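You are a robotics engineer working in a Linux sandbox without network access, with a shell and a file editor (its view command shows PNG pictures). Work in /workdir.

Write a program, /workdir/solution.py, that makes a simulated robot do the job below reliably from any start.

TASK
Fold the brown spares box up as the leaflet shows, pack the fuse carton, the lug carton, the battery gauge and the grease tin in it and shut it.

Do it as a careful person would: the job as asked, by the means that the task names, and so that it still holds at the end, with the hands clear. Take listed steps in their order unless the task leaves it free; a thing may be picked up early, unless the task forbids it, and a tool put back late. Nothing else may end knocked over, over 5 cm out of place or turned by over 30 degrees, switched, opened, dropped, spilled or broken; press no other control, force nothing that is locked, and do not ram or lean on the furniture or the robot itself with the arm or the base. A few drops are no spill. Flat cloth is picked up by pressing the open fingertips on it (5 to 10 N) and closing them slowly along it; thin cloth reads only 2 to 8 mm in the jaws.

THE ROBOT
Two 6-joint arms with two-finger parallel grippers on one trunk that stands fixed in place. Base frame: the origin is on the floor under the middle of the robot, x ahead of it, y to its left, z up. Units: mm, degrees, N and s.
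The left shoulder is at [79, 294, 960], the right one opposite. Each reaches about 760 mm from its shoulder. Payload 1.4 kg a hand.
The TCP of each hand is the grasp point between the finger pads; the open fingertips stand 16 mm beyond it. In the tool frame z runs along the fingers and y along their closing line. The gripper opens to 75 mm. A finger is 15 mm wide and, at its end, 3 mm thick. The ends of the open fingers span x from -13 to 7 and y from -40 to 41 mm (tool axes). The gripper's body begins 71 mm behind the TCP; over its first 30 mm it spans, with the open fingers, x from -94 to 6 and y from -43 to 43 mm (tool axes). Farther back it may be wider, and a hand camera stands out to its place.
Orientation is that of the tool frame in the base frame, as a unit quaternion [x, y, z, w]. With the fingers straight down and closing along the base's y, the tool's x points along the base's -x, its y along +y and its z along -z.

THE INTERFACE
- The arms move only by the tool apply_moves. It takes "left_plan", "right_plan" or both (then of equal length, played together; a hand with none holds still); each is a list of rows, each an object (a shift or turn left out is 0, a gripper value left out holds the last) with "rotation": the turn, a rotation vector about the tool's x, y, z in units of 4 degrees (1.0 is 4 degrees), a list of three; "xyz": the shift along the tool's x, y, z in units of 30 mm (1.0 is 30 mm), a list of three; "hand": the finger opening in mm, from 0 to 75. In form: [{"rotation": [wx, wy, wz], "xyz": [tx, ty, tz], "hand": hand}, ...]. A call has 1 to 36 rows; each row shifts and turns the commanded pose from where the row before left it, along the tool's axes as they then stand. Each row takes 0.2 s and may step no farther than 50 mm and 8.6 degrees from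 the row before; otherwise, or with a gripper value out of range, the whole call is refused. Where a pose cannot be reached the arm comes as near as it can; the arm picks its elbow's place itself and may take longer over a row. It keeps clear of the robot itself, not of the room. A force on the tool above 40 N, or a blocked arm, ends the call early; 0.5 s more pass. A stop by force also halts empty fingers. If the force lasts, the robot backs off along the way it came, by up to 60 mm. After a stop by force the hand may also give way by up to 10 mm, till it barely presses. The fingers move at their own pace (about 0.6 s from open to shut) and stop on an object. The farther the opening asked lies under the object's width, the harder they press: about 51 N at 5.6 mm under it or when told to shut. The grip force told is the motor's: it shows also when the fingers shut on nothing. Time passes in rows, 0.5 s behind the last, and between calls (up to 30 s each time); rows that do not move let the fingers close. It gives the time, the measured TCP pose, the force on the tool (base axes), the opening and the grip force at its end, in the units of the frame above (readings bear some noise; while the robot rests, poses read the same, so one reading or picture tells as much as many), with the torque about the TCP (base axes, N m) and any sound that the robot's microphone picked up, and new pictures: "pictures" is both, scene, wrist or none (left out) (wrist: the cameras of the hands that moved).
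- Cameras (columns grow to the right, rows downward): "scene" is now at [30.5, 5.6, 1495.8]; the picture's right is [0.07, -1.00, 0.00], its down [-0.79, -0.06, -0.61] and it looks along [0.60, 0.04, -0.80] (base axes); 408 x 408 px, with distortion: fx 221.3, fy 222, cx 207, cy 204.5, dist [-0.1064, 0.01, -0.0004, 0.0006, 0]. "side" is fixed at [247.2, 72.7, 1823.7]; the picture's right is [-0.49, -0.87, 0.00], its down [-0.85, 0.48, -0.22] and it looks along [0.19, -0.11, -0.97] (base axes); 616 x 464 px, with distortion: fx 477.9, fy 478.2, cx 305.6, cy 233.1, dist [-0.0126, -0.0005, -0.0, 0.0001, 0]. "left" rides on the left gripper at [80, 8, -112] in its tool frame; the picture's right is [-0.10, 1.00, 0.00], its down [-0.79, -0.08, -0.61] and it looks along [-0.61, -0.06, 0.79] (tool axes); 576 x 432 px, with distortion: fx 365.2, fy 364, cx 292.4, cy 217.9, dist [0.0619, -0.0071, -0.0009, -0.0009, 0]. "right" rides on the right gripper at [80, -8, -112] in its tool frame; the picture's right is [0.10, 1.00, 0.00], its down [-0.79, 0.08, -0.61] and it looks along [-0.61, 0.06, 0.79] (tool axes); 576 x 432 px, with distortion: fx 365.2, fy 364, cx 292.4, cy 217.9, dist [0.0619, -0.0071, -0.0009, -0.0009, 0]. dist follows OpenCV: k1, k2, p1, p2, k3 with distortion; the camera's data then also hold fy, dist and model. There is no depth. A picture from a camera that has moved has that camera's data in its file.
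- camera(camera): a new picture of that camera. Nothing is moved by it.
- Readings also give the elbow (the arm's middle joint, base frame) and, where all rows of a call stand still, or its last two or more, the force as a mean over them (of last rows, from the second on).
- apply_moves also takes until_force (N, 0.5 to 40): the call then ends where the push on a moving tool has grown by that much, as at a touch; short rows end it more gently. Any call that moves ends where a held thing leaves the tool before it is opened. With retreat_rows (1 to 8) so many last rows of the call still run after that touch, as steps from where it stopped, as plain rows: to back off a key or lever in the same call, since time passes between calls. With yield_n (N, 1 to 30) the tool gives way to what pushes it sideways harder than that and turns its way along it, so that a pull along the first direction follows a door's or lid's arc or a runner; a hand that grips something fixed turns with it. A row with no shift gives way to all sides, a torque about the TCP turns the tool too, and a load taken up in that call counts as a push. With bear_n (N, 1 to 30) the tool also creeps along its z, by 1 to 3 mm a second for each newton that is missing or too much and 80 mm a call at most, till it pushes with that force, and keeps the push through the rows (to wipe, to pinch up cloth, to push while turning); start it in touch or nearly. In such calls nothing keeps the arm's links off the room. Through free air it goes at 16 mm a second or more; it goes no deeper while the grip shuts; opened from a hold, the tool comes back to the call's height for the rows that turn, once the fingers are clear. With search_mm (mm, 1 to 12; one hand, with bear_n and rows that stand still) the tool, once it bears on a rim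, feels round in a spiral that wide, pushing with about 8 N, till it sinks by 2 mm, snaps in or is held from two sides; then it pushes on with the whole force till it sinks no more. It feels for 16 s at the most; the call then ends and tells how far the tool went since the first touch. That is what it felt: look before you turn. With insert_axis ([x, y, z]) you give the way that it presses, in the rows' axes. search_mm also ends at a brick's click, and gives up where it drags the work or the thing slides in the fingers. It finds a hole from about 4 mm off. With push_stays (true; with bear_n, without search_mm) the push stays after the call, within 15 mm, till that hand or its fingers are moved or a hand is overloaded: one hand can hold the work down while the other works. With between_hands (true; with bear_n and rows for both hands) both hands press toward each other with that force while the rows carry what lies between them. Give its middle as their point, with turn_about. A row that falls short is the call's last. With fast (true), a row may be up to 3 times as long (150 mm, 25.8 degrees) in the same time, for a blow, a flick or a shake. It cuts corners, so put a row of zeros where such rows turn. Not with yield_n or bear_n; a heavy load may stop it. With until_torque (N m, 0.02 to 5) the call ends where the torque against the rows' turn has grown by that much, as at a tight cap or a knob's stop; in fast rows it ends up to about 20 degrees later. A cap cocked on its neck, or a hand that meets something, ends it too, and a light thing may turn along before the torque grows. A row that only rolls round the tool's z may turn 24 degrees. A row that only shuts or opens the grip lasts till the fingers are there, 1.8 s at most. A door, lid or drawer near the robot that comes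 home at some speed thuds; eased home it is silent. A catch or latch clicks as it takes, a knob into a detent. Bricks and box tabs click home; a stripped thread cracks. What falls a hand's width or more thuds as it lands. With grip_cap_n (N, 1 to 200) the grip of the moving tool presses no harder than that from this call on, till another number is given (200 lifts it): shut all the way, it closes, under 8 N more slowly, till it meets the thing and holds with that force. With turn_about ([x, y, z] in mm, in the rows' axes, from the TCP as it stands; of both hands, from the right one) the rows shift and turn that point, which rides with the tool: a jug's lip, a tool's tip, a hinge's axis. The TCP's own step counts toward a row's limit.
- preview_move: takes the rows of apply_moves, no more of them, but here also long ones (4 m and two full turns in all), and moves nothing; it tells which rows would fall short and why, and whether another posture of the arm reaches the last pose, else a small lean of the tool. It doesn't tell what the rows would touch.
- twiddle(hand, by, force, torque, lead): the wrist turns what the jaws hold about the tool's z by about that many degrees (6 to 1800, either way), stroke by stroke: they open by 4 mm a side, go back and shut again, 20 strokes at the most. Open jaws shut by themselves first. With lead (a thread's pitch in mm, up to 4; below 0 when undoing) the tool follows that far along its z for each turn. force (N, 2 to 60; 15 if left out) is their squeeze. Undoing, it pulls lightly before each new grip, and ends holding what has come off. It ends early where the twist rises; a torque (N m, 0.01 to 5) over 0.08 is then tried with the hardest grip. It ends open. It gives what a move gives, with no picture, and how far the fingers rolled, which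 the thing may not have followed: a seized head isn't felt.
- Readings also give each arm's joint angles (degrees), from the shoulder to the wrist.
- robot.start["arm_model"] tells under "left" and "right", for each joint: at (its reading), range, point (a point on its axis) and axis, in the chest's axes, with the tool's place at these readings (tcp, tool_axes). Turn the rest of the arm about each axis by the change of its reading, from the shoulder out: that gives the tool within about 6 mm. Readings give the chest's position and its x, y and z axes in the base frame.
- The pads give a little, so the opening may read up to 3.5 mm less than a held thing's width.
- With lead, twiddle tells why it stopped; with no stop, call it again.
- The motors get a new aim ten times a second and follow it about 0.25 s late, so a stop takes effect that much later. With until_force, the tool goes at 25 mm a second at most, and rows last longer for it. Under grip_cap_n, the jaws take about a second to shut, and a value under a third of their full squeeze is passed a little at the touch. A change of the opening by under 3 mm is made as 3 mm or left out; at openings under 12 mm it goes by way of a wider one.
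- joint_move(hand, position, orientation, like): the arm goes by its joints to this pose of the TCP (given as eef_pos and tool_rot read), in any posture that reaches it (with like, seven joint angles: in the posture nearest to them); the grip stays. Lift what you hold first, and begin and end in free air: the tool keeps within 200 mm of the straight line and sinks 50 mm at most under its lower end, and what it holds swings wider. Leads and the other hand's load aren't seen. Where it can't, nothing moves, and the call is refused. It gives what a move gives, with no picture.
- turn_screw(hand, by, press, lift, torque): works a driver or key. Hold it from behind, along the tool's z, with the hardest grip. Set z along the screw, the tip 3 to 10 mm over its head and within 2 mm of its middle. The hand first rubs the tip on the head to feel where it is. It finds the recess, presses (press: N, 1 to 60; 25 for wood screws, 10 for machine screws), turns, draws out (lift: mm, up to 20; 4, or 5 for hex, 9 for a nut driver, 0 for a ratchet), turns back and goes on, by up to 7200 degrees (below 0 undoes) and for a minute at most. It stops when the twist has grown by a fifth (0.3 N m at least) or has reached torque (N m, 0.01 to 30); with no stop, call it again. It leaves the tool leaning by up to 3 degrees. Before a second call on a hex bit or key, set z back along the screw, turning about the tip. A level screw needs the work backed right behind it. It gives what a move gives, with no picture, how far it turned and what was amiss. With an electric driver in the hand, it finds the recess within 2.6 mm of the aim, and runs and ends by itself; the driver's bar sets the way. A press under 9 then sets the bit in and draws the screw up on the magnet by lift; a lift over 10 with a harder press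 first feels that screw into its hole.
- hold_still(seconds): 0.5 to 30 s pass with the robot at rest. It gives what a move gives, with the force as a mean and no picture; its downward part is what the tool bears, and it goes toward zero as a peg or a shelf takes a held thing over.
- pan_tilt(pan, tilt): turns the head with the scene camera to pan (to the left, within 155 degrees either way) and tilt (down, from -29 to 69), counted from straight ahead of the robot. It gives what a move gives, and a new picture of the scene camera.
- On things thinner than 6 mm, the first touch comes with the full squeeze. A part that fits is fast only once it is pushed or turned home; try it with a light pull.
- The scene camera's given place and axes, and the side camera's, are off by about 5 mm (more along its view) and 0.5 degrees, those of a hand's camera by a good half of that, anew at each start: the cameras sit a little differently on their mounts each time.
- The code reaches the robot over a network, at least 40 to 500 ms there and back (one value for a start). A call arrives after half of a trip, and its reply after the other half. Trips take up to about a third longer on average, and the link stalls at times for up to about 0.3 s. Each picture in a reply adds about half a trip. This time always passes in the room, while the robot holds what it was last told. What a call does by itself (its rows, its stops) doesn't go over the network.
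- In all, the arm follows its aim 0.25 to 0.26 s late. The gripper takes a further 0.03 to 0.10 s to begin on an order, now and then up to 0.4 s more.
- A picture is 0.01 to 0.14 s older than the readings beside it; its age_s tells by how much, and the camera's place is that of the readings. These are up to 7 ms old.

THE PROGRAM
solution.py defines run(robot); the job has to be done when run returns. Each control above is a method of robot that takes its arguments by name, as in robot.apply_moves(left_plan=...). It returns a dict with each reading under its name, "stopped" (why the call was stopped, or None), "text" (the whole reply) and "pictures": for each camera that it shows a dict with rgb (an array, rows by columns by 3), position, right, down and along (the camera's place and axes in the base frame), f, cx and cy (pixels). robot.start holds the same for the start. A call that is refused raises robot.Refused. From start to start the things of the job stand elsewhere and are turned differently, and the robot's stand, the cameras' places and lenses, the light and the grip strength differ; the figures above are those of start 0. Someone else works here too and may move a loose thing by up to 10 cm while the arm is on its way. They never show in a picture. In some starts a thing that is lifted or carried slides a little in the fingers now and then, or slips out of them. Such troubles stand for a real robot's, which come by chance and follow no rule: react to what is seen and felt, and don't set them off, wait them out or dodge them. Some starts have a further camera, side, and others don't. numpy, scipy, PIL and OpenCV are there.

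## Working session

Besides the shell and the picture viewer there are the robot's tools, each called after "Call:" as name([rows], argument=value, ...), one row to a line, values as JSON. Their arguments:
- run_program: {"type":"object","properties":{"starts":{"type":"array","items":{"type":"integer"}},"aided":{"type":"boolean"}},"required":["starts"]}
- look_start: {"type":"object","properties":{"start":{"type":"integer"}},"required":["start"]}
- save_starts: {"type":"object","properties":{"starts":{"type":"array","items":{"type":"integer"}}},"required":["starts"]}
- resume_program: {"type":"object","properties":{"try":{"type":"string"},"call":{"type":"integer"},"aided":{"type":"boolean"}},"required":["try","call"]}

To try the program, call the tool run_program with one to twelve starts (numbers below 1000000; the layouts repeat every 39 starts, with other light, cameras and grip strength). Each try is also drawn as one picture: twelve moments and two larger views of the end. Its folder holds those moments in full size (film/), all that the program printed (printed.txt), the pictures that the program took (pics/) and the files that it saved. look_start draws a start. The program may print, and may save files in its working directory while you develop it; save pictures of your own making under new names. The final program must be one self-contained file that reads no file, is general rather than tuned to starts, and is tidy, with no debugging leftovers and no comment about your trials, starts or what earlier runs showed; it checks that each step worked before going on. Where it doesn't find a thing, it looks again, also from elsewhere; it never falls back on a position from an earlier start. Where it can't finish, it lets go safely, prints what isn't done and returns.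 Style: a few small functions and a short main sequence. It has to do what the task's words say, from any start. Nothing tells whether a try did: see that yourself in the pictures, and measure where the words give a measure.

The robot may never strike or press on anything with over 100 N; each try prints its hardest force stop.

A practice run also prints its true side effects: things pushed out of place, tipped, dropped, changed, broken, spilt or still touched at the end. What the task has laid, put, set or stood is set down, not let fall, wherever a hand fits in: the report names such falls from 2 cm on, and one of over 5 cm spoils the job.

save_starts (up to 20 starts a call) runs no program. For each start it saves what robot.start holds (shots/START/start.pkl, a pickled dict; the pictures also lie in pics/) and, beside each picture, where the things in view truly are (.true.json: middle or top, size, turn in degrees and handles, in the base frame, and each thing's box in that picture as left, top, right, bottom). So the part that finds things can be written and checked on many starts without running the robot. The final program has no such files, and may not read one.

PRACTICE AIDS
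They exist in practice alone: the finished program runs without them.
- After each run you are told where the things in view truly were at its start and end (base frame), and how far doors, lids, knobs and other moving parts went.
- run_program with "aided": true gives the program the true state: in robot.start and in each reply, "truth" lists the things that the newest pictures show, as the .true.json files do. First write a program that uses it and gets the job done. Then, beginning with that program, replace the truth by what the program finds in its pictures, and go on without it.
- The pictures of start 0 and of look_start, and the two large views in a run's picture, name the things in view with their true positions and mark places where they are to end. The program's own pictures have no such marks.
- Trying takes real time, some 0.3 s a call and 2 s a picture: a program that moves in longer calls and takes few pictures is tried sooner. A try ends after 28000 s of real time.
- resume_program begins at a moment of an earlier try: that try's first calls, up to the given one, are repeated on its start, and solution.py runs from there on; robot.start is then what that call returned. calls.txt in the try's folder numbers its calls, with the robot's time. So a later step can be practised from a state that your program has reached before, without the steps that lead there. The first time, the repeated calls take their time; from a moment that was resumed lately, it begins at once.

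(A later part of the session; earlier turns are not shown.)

View /tmp/m.png

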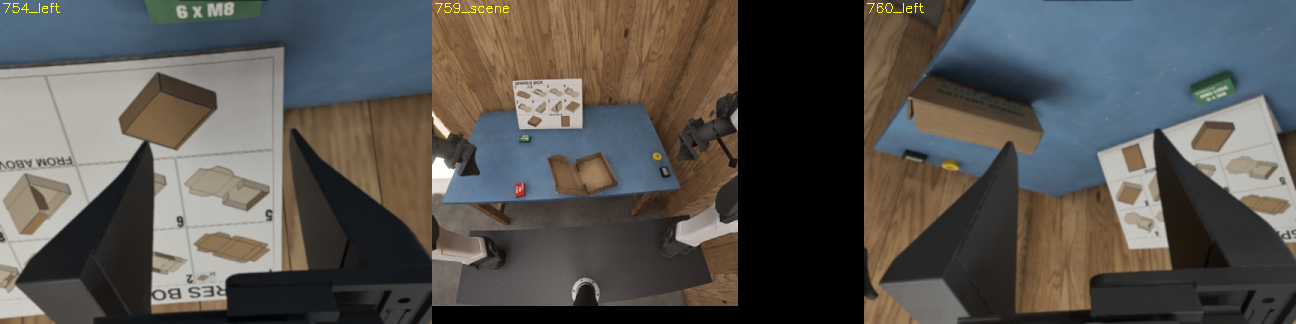

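```bash
cd /workdir && ls src dev && wc -l src/*.py
```

```text
dev:
L.py
M.py
S.py
__pycache__
avg.npy
avg.py
build.py
cal
ck
common.py
ed.py
errfit.py
fitlog.py
fits.pkl
fric.py
kin.py
lib.py
lp.py
mm.py
mock.py
mont.py
o1.py
o2.py
o3.py
o4.py
o5.py
o6.py
o7.py
off.py
offcal.py
p
pb.py
pl.py
prev.pkl
prev.py
ps.py
q
r2.py
r3.py
reach.py
rect.py
rl.py
sim2.py
sim3.py
sim4.py
stiff.py
t1.py
t10.py
t11.py
t12.py
t13.py
t14.py
t15.py
t16.py
t17.py
t18.py
t19.py
t2.py
t20.py
t21.py
t22.py
t23.py
t24.py
t25.py
t26.py
t27.py
t28.py
t3.py
t30.py
t31.py
t32.py
t4.py
t5.py
t6.py
t7.py
t8.py
t9.py
tables.pkl
tips.py
u.py
v1.py
v12.py
v13.py
v2.py
v20.py
v3.py
v4.py
v5.py
v6.py
v7.py
v8.py
vis.py
w1.py
w2.py
w3.py
w4.py
w5.py
x.py
x1.py

src:
a_geom.py
b_arm.py
c_box.py
d_see.py
e_find.py
f_plan.py
g_move.py
h_cal.py
i_fold.py
j_roll.py
k_items.py
l_pack.py
m_work.py
n_start.py
z_main.py
   182 src/a_geom.py
   170 src/b_arm.py
   143 src/c_box.py
   205 src/d_see.py
   106 src/e_find.py
   188 src/f_plan.py
    56 src/g_move.py
    75 src/h_cal.py
   255 src/i_fold.py
   333 src/j_roll.py
    88 src/k_items.py
   183 src/l_pack.py
   165 src/m_work.py
    31 src/n_start.py
    15 src/z_main.py
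  2195 total
```

```bash
cd /workdir && cat src/a_geom.py src/b_arm.py src/c_box.py
```

```text
import itertools
import re
from contextlib import suppress
from copy import copy
from functools import partial

import cv2
import numpy as np
from scipy.optimize import least_squares
from scipy.sparse.csgraph import dijkstra
from scipy.spatial.transform import Rotation

# ---------------------------------------------------------------- geometry

TABLE = 740.0
EX, EY, EZ = np.eye(3)
ZERO = np.zeros(3)
DOWN = np.diag([-1.0, 1.0, -1.0])


class Trouble(Exception):
    """A step that could not be done."""


def vec(*v):
    return np.array(v, float)


def norm(v):
    return np.sqrt(dot(v, v))


def unit(v):
    return v / (norm(v)[..., None] + 1e-12)


def dot(a, b):
    return np.einsum('...i,...i->...', a, b)


def cross(a, b):
    return a[..., (1, 2, 0)] * b[..., (2, 0, 1)] - a[..., (2, 0, 1)] * b[..., (1, 2, 0)]


def apply(R, v):
    return dot(R, np.asarray(v)[..., None, :])


def least(*values):
    return np.min(np.broadcast_arrays(*values), axis=0)


def sind(a):
    return np.sin(np.radians(a))


def cosd(a):
    return np.cos(np.radians(a))


def wrap(angle):
    return (angle + 180) % 360 - 180


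def turned(w):
    """Rotation matrix of a rotation vector in degrees."""
    w = np.radians(np.asarray(w, float))
    if w.ndim == 1:
        return cv2.Rodrigues(w)[0]
    return Rotation.from_rotvec(w.reshape(-1, 3)).as_matrix().reshape(w.shape + (3,))


def turn_of(R):
    return np.degrees(Rotation.from_matrix(R).as_rotvec())


def frame(z, x):
    z = unit(np.asarray(z, float))
    x = unit(x - np.dot(x, z) * z)
    return np.c_[x, cross(z, x), z]


# ---------------------------------------------------------------- arm model
# Joints: yaw, shoulder, elbow, wrist pitch, wrist yaw, roll (degrees, alike for both arms).
# These functions also take whole arrays of poses.

UPPER, FORE, CRANK = 263.9, 252.2, 13.8
LOWEST, HIGHEST = vec(-110, -60, 22, -88, -88, -118), vec(110, 118, 172, 88, 88, 118)
STIFFNESS = np.radians(vec(80, 80, 80, 10, 10, 10))
FRICTION = vec(.25, .83, .58, .43, .47, .4)
MASSES = np.triu(np.tile(vec(0, 1.47, .98, .47, .4, .65), (6, 1)))


def chain(root, q):
    """TCP place and axes, and each joint's place and axis."""
    yaw, lift, elbow, pitch, swing, roll = (q[..., i, None] for i in range(6))
    out, n = cosd(yaw) * EX + sind(yaw) * EY, cosd(yaw) * EY - sind(yaw) * EX
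    upper, fore, d = (sind(a) * out + cosd(a) * EZ for a in (lift, lift + elbow - CRANK, lift + elbow + pitch))
    points = root + np.stack([0 * d, 20 * out, UPPER * upper, FORE * fore, 74 * d, 0 * d], -2).cumsum(-2)
    z, x0 = cosd(swing) * d + sind(swing) * n, cross(n, d)
    x = cosd(roll) * x0 + sind(roll) * cross(z, x0)
    return (points[..., 4, :] + 166 * z + 44.5 * x, np.stack([x, cross(z, x), z], -1), points,
            np.stack([EZ + 0 * n, n, n, n, -x0, z], -2))


def joints(root, p, R):
    """Joint angles for a TCP pose; out of reach, the elbow's angle goes on below its limit."""
    x, z = R[..., 0], R[..., 2]
    w = p - 44.5 * x - 166 * z - root
    out = unit(w * (1, 1, 0))
    n = cross(EZ, out)
    d = unit(z - dot(z, n)[..., None] * n)
    r, h, x0 = dot(w - 74 * d, out) - 20, w[..., 2] - 74 * d[..., 2], cross(n, d)
    bend = (r * r + h * h - UPPER ** 2 - FORE ** 2) / (2 * UPPER * FORE)
    elbow = np.arccos(np.clip(bend, -1, 1)) - np.clip(bend - 1, 0, 1)
    lift = np.arctan2(r, h) - np.arctan2(FORE * np.sin(elbow), UPPER + FORE * np.cos(elbow))
    pitch = np.arctan2(dot(d, out), d[..., 2]) % (2 * np.pi)
    q = [np.arctan2(out[..., 1], out[..., 0]), lift, elbow, pitch - lift - elbow,
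         np.arcsin(np.clip(dot(z, n), -1, 1)), np.arctan2(dot(x, cross(z, x0)), dot(x, x0))]
    return np.degrees(np.stack(q, -1)) + vec(0, 0, CRANK, -CRANK, 0, 0)


def joint_margin(q):
    return (np.minimum(q - LOWEST, HIGHEST - q) * vec(1, 1, .6, 1, 1, 1)).min(-1)


def weight_torque(links):
    _, R, P, axes = links
    centres = np.concatenate([P[..., :1, :], (P[..., 1:4, :] + P[..., 2:5, :]) / 2,
                              P[..., 4:, :] + vec(10, 75)[:, None] * R[..., None, :, 2]], -2)
    return 9.81e-3 * cross(MASSES @ centres - MASSES.sum(1)[:, None] * P, axes)[..., 2]


def finger_balls():
    """One finger as balls (x, y outward from its pad, z, radius) in the tool frame."""
    balls = []
    for z, x0, x1, thick in ((13, -2, 3, 3), (0, -10, 3, 5), (-15, -19, 2, 8), (-32, -32, 0, 13),
                             (-48, -52, -2, 18), (-64, -84, -4, 22)):
        for x in np.linspace(x0, x1, max(2, int((x1 - x0) / 12) + 1)):
            r = thick * (1 - .6 * (x1 - x) / (x1 - x0 + 20)) / 2
            balls.append((x, r, z, r + 1))
    return np.array(balls)


FINGERS = np.vstack([finger_balls(), finger_balls() * vec(1, -1, 1, 1)])
PALM = np.array([(x, y, -82, 15) for x in (-82, -57, -32, -7) for y in (-32, 0, 32)]
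                + [(-44.5, 0, z, 31) for z in (-110, -135, -160)]
                + [(80, 0, -112, 22), (50, 0, -114, 9), (25, 0, -115, 9), (0, 0, -116, 9), (-85, 0, -112, 20)])
HAND = np.vstack([FINGERS, PALM])
HAND_OUTLINE = np.array([(3, 2, 13, 3), (3, -2, 13, 3), (-82, 32, -82, 15), (-82, -32, -82, 15), (-7, 32, -82, 15),
                         (-7, -32, -82, 15), (80, 0, -112, 22)])


def with_radii(centres, radii):
    return np.concatenate([centres, np.broadcast_to(radii, centres.shape[:-1])[..., None]], -1)


def hand_balls(p, R, opening, hand=HAND):
    spread = (np.sign(hand[:, 1]) * (hand[:, 2] > -70))[:, None] * EY * np.asarray(opening)[..., None, None] / 2
    return with_radii(p[..., None, :] + (hand[:, :3] + spread) @ np.swapaxes(R, -1, -2), hand[:, 3])


def arm_balls(links, opening, hand=HAND):
    """The hand, wrist and forearm as balls (x, y, z, radius)."""
    p, R, P, axes = links
    elbow, pitch, swing, m = P[..., 2, :], P[..., 3, :], P[..., 4, :], axes[..., 4, :]
    rest = [swing, swing + 40 * m, swing + 55 * m, pitch + 35 * m + (swing - pitch) / 3]
    rest += [pitch + (elbow - pitch) * t for t in ((0, .2, .4, .6, .8, 1) if hand is HAND else (0,))]
    radii = ([33, 33, 32, 28] + [38] * 6)[:len(rest)]
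    return np.concatenate([hand_balls(p, R, opening, hand), with_radii(np.stack(rest, -2), radii)], -2)


def gap(balls, others):
    """How far each set of balls keeps from one other set."""
    a, b = balls[..., :3], others.reshape(-1, 4)
    far = np.sqrt(np.abs(dot(a, a)[..., None] + dot(b[:, :3], b[:, :3]) - 2 * a @ b[:, :3].T))
    return ((far - b[:, 3]).min(-1, initial=999) - balls[..., 3]).min(-1)


def trunk_gap(balls):
    ahead, over = np.maximum(balls[..., 0] - 160, 0), np.maximum(abs(balls[..., 2] - 875) - 25, 0)
    return (np.hypot(ahead, over) - balls[..., 3]).min(-1)
# ---------------------------------------------------------------- arm control

TIP = vec(3, 0, 16)
FLEX = vec(0, .06, .2, .26, .25, .25)
BACKLASH = vec(.13, .07, .02, .05, .04, .07)
ROOTS = {'left': vec(60, 300, 960), 'right': vec(60, -300, 960)}
PARKED = {'left': vec(26, 1, 92, 79, -28, 64), 'right': vec(-26, 1, 92, 79, 28, -64)}
STILL = dict(xyz=[0, 0, 0])


class Step:
    """A true tool pose with its opening, and the force and moment (N m) that the tool is to exert there."""

    def __init__(self, p, R, opening, force=ZERO, moment=ZERO):
        self.p, self.R, self.opening, self.force, self.moment = self.parts = p, R, opening, force, moment

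    def __getitem__(self, index):
        return Step(*(part[index] for part in self.parts))

    def tip(self, finger=0):
        """The end of one finger (-1 or 1 along the tool's y), or the middle between them."""
        return self.p + self.R @ (TIP + finger * (self.opening / 2 + HALF) * EY)

    def but(self, shift=ZERO, opening=None):
        """The step without its load, shifted or opened otherwise."""
        return Step(self.p + shift, self.R, self.opening if opening is None else opening)

    def back(self, distance):
        """The step without its load, drawn back along the fingers."""
        return self.but(-distance * self.R[..., 2])

    def pushing(self, force, at=None, moment=ZERO):
        lever = ((self.tip() if at is None else at) - self.p) / 1000
        return Step(self.p, self.R, self.opening, self.force + force, self.moment + moment + cross(lever, force))


def stack(steps):
    return Step(*(np.array(part, float) for part in zip(*(step.parts for step in steps))))


def with_tip(point, R, opening, finger=0):
    return Step(point - Step(ZERO, R, opening).tip(finger), R, opening)


class Arm:
    """One arm, driven in true poses: its joint offsets, give and friction are allowed for."""

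    def __init__(self, robot, side):
        self.robot, self.side, self.root = robot, side, ROOTS[side]
        self.offset, self.flex, self.mount = np.zeros(6), FLEX.copy(), np.zeros(6)
        self.droop, self.slack, self.clicked, self.taken = np.zeros(6), np.zeros(6), False, None
        self.home = Step(*chain(self.root, PARKED[side])[:2], 75)
        self.parked = self.balls(self.home, HAND_OUTLINE)[2:]
        self.read(robot.start)
        self.rebase()
        self.told, self.grip, self.gains, self.creep = min(self.width, 75.0), 0, 1, 0
        view = View(robot.start['pictures'][side])
        self.camera = self.R.T @ view.R, self.R.T @ (view.t - self.p)

    def read(self, reply):
        self.reply, self.p = reply, np.array(reply[self.side + '_eef_pos'])
        self.R = Rotation.from_quat(reply[self.side + '_tool_rot']).as_matrix()
        self.width = reply[self.side + '_gripper_width']
        self.clicked |= 'click' in reply['text']
        self.q = joints(ROOTS[self.side], self.p, self.R)

    def rebase(self):
        """Carry on from the measured pose, as the robot does after a stop."""
        self.sent, self.aim, self.wish, self.torque = (self.p, self.R), self.q, self.q, np.zeros(6)
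        self.step = self.pose()

    def joint_error(self, q, torque, slack):
        load = weight_torque(chain(ZERO, q)) - .55 * torque
        return self.offset + self.flex * load + .07 * np.tanh(load / .1) - BACKLASH * slack

    def pose(self):
        return Step(*chain(self.root, self.q + self.joint_error(self.q, self.torque, self.slack))[:2], self.width)

    def angles(self, step):
        return joints(self.root, step.p, step.R)

    def load(self, step):
        p, _, points, axes = chain(self.root, self.angles(step))
        return dot(axes, cross(p[..., None, :] - points, step.force[..., None, :]) / 1000 + step.moment[..., None, :])

    def aims(self, step):
        """The joint angles that the motors are told for a step."""
        q, torque = self.angles(step), self.load(step)
        return q - self.joint_error(q, torque, 0) + torque / STIFFNESS

    def balls(self, step, hand=HAND):
        return arm_balls(chain(self.root, self.angles(step)), step.opening, hand)

    def aimed_balls(self, step):
        """Where the robot believes that it is sending the arm."""
        return arm_balls(chain(ROOTS[self.side], self.aims(step)), step.opening)

    def rows(self, q, torque, opening, fast):
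        """Rows that bring the true joint angles to q while the joints exert this torque."""
        wish = q - self.joint_error(q, torque, 0)
        aim = wish + torque / STIFFNESS
        self.slack = np.clip(self.slack + (aim - self.aim) / .1, -1, 1)
        self.aim, self.torque, self.wish = aim, torque, wish + BACKLASH * self.slack
        told = np.clip(aim + (FRICTION + BACKLASH) * self.slack - self.droop, LOWEST + .5, HIGHEST - .5)
        (p0, R0), (p, R) = self.sent, chain(ROOTS[self.side], told)[:2]
        self.sent, w = (p, R), turn_of(R0.T @ R)
        if self.grip:
            self.told = 0.0
        elif abs(opening - self.told) >= 3.05:
            self.told = float(np.clip(opening, 0, 75))
        n = int(max(norm(p - p0) / 48, norm(w) / 8.4) / (3 if fast else 1)) + 1
        return [dict(xyz=((R0 @ turned(w * i / n)).T @ (p - p0) / n / 30).tolist(), rotation=(w / n / 4).tolist(),
                     hand=self.told) for i in range(n)]

    def plan(self, step, pace):
        """Rows along a straight line to a step; pace is in mm a row."""
        a, self.step, rows = self.step, step, []
        w, t0, t1 = turn_of(step.R @ a.R.T), self.torque, self.load(step)
        n = int(max(norm(step.tip() - a.tip()), 4.5 * norm(w), 3 * abs(t1 - t0).max()) / pace) + 1
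        for s in np.arange(1, n + 1) / n:
            between = with_tip(a.tip() + s * (step.tip() - a.tip()), turned(s * w) @ a.R, 0)
            rows += self.rows(self.angles(between), t0 + s * (t1 - t0), a.opening + s * (step.opening - a.opening), pace > 48)
        return rows

    def go(self, *steps, pace=12):
        play({self: steps}, pace)

    def wait(self, rows=4):
        self.go(*[self.step] * rows)


def send(plans, fast=False):
    """Play rows for one or both arms and let them come to rest; gives the row at which card left the jaws, if any."""
    robot, count = next(iter(plans)).robot, max(map(len, plans.values())) + 2
    for i in range(0, count, 36):
        n = min(36, count - i)
        rows = {arm.side + '_plan': (r[i:i + n] + [STILL] * n)[:n] for arm, r in plans.items()}
        try:
            reply = robot.apply_moves(pictures='none', grip_cap_n=max(arm.grip for arm in plans) or 200, fast=fast, **rows)
            ended = reply['stopped'] or 'out of reach' in reply['text'] and 'out of reach'
        except robot.Refused as refusal:
            reply, ended = robot.hold_still(seconds=.5), str(refusal)
        for arm in next(iter(plans)).pair:
            arm.read(reply)
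            if ended:
                arm.rebase()
        slipped = ended and re.search(r'row (\d+).*left the tool', ended)
        if slipped:
            return i + int(slipped[1])
        if ended:
            raise Trouble('a move was cut short: ' + ended)


def play(paths, pace=12):
    """Move arms through their steps, in time with each other."""
    for _ in range(3):
        plans, ends = {arm: [] for arm in paths}, []
        for steps in zip(*paths.values()):
            for arm, step in zip(paths, steps):
                plans[arm] += arm.plan(step, pace)
            ends.append(max(map(len, plans.values())))
            for rows in plans.values():
                rows += [STILL] * (ends[-1] - len(rows))
        held = {other: other.step for other in arm.pair if other not in paths}
        stop = send(plans, pace > 48)
        if not stop:
            return
        for other, step in held.items():
            send({other: other.plan(step, 6)})
        paths = {arm: steps[np.searchsorted(ends[:-1], stop):] for arm, steps in paths.items()}
# ---------------------------------------------------------------- the box
# Box frame: origin on the table under the middle of the base, lid toward +y, front wall toward -y.

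HALF = 1.5


def make_panels():
    """name: (parent, hinge point, hinge axis, outline when flat)"""
    def both(*pts):
        return list(pts) + [(-x, y) for x, y in pts[::-1]]
    panels = {'base': (None, (0, 0), (1, 0), both((96.5, -76.5), (96.5, 76.5))),
              'front': ('base', (0, -76.5), (-1, 0), both((96.5, -124.7), (96.5, -76.5))),
              'top': ('front', (0, -124.7), (-1, 0), both((92.9, -131.4), (92.9, -124.7))),
              'inner': ('top', (0, -131.4), (-1, 0), both((90, -178), (92.8, -131.4))),
              'back': ('base', (0, 76.5), (1, 0), both((96, 76.5), (96, 124.6))),
              'lid': ('back', (0, 124.6), (1, 0), both((92, 124.6), (92, 267.6))),
              'flap': ('lid', (0, 267.6), (1, 0), both((86, 267.6), (75, 307)))}
    for s in (1, -1):
        for name, parent, hinge, axis, outline in (
                ('side', 'base', (96.5, 0), (0, -s), [(96.5, -73.3), (144.5, -73.3), (144.5, 73.3), (96.5, 73.3)]),
                ('front ear', ('side', s), (120, -73.3), (-1, 0),
                 [(99.5, -133.5), (132, -133.5), (142.5, -115), (142.5, -73.3), (99.5, -73.3)]),
                ('back ear', ('side', s), (120, 73.3), (1, 0),
                 [(99.5, 73.3), (142.5, 73.3), (142.5, 109), (132, 127.5), (99.5, 127.5)]),
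                ('wing', 'lid', (92, 211), (0, -s),
                 [(92, 130.5), (103.5, 135.5), (115, 146), (124.3, 160.8), (131, 176), (131, 246), (92, 260)])):
            panels[name, s] = (parent, (s * hinge[0], hinge[1]), axis, [(s * x, y) for x, y in outline[::s]])
    return {name: (parent, vec(*hinge, HALF), vec(*axis, 0), np.array([(x, y, HALF) for x, y in outline]))
            for name, (parent, hinge, axis, outline) in panels.items()}


PANELS = make_panels()
AREAS = {name: cv2.contourArea(panel[3][:, :2].astype(np.float32)) for name, panel in PANELS.items()}


def lineage(name):
    """A panel and those that it hangs on."""
    return [name] + lineage(PANELS[name][0]) if name else []


def title(name):
    return name if isinstance(name, str) else ('right ' if name[1] > 0 else 'left ') + name[0]


def make_edges(step=4):
    """Points along the panels' edges (panel number, place, way out), and the lines that bound each panel."""
    found, bounds = [], np.tile(vec(0, 0, -1), (len(PANELS), 7, 1))
    for k, (name, (_, _, _, outline)) in enumerate(PANELS.items()):
        for i, (a, b) in enumerate(zip(outline, np.roll(outline, -1, 0))):
            out, n = unit(cross(b - a, EZ)), max(1, int((norm(b - a) - 3) / step))
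            bounds[k, i] = *out[:2], -out @ a
            for p in a + unit(b - a) * (1.5 + (np.arange(n)[:, None] + .5) / n * (norm(b - a) - 3)):
                tab = abs(abs(p[0]) - 52.5) if name == 'inner' and i == 3 else 99
                if not 15.5 < tab < 19.5:
                    found.append((k, *(p + out * 2.7 * (tab < 16)), *out))
    for s in (1, -1):
        for x in np.arange(37, 70, step):
            found += [(0, s * x, -73.5, HALF, 0, 1, 0), (0, s * x, -68.5, HALF, 0, -1, 0)]
        found += [(0, s * 34, -71, HALF, s, 0, 0), (0, s * 72, -71, HALF, -s, 0, 0)]
    found = np.array(found)
    return found[:, 0].astype(int), found[:, 1:4], found[:, 4:], bounds


EDGE_PANEL, EDGE_AT, EDGE_OUT, BOUNDS = make_edges()


class Box:
    """Where the box lies and how far each crease is folded (degrees)."""

    def __init__(self, x, y, yaw, angles=()):
        self.x, self.y, self.yaw = self.place = x, y, yaw
        self.t, self.R = vec(x, y, TABLE), turned(yaw * EZ)
        self.angles = {**dict.fromkeys(PANELS, 0), **dict(angles)}
        self.frames = {None: (self.R, self.t)}
        for name, (parent, hinge, axis, _) in PANELS.items():
            Q, (R, t) = turned(axis * self.angles[name]), self.frames[parent]
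            self.frames[name] = (R @ Q, t + R @ (hinge - Q @ hinge))
        del self.frames[None]
        self.turns, self.shifts = map(np.array, zip(*self.frames.values()))

    def moved(self, x, y, yaw):
        return Box(x, y, yaw, self.angles)

    def bent(self, angles):
        return Box(*self.place, {**self.angles, **angles})

    def at(self, x, y, z=0, panel='base'):
        """Where a point of the flat blank now is."""
        R, t = self.frames[panel]
        return t + R @ vec(x, y, z)

    def spots(self, places):
        """Points on top of the base, or of what lies on it."""
        return np.array([self.at(*place) + 2 * HALF * EZ for place in places])

    def way(self, x, y, z=0, panel='base'):
        return self.frames[panel][0] @ vec(x, y, z)

    def outline(self, name):
        R, t = self.frames[name]
        return PANELS[name][3] @ R.T + t

    def flat(self):
        """The panels that lie on the table."""
        return [name for name in PANELS if self.outline(name)[:, 2].max() < TABLE + 9]

    def handles(self):
        """The sides that stand high enough to be taken by their faces."""
        return [('side', s) for s in (1, -1) if self.angles['side', s] >= 35]

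    def corners(self):
        return np.vstack([self.outline(name) for name in PANELS])

    def edges(self):
        R = self.turns[EDGE_PANEL]
        return apply(R, EDGE_AT) + self.shifts[EDGE_PANEL], apply(R, EDGE_OUT), R[:, :, 2]

    def beyond(self, eye, points):
        """How far behind each point the line of sight first meets card."""
        origin, rays = (eye - self.shifts)[:, None] @ self.turns, unit(points - eye) @ self.turns
        far = (HALF - origin[..., 2]) / (rays[..., 2] + 1e-12)
        hit = (origin + far[..., None] * rays) * (1, 1, 0) + EZ
        inside = ((BOUNDS @ hit.swapaxes(1, 2)).max(1) < 0) & (far > 0)
        inside[0] &= (abs(abs(hit[0, :, 0]) - 53) > 19) | (abs(hit[0, :, 1] + 71) > 2.5)
        return np.where(inside, far, np.inf).min(0) - norm(points - eye)

    def contours(self, eye, table_edge=-np.inf):
        """Which edge points are seen against the table, and which against the floor or other card."""
        P, out, _ = self.edges()
        behind = np.minimum(self.beyond(eye, P + 2 * out), self.beyond(eye, P + 4 * out))
        shown = (self.beyond(eye, P - 2 * out) > -2) & (behind > 8)
        on_table = eye[0] + (P[:, 0] - eye[0]) * (eye[2] - TABLE) / (eye[2] - P[:, 2]) > table_edge
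        return shown & (behind == np.inf) & on_table, shown & ((behind < np.inf) | ~on_table)

    def gap(self, balls, skip=()):
        """How far each set of balls (x, y, z, radius) keeps from the card."""
        found = np.full(balls.shape[:-2], 999.)
        for name, (R, t) in self.frames.items():
            if name not in skip:
                outline, flat = PANELS[name][3], (balls[..., :3] - t) @ R
                far = norm(flat - flat.clip(outline.min(0), outline.max(0)))
                found = np.minimum(found, (far - balls[..., 3]).min(-1, initial=999) - HALF)
        return found
```

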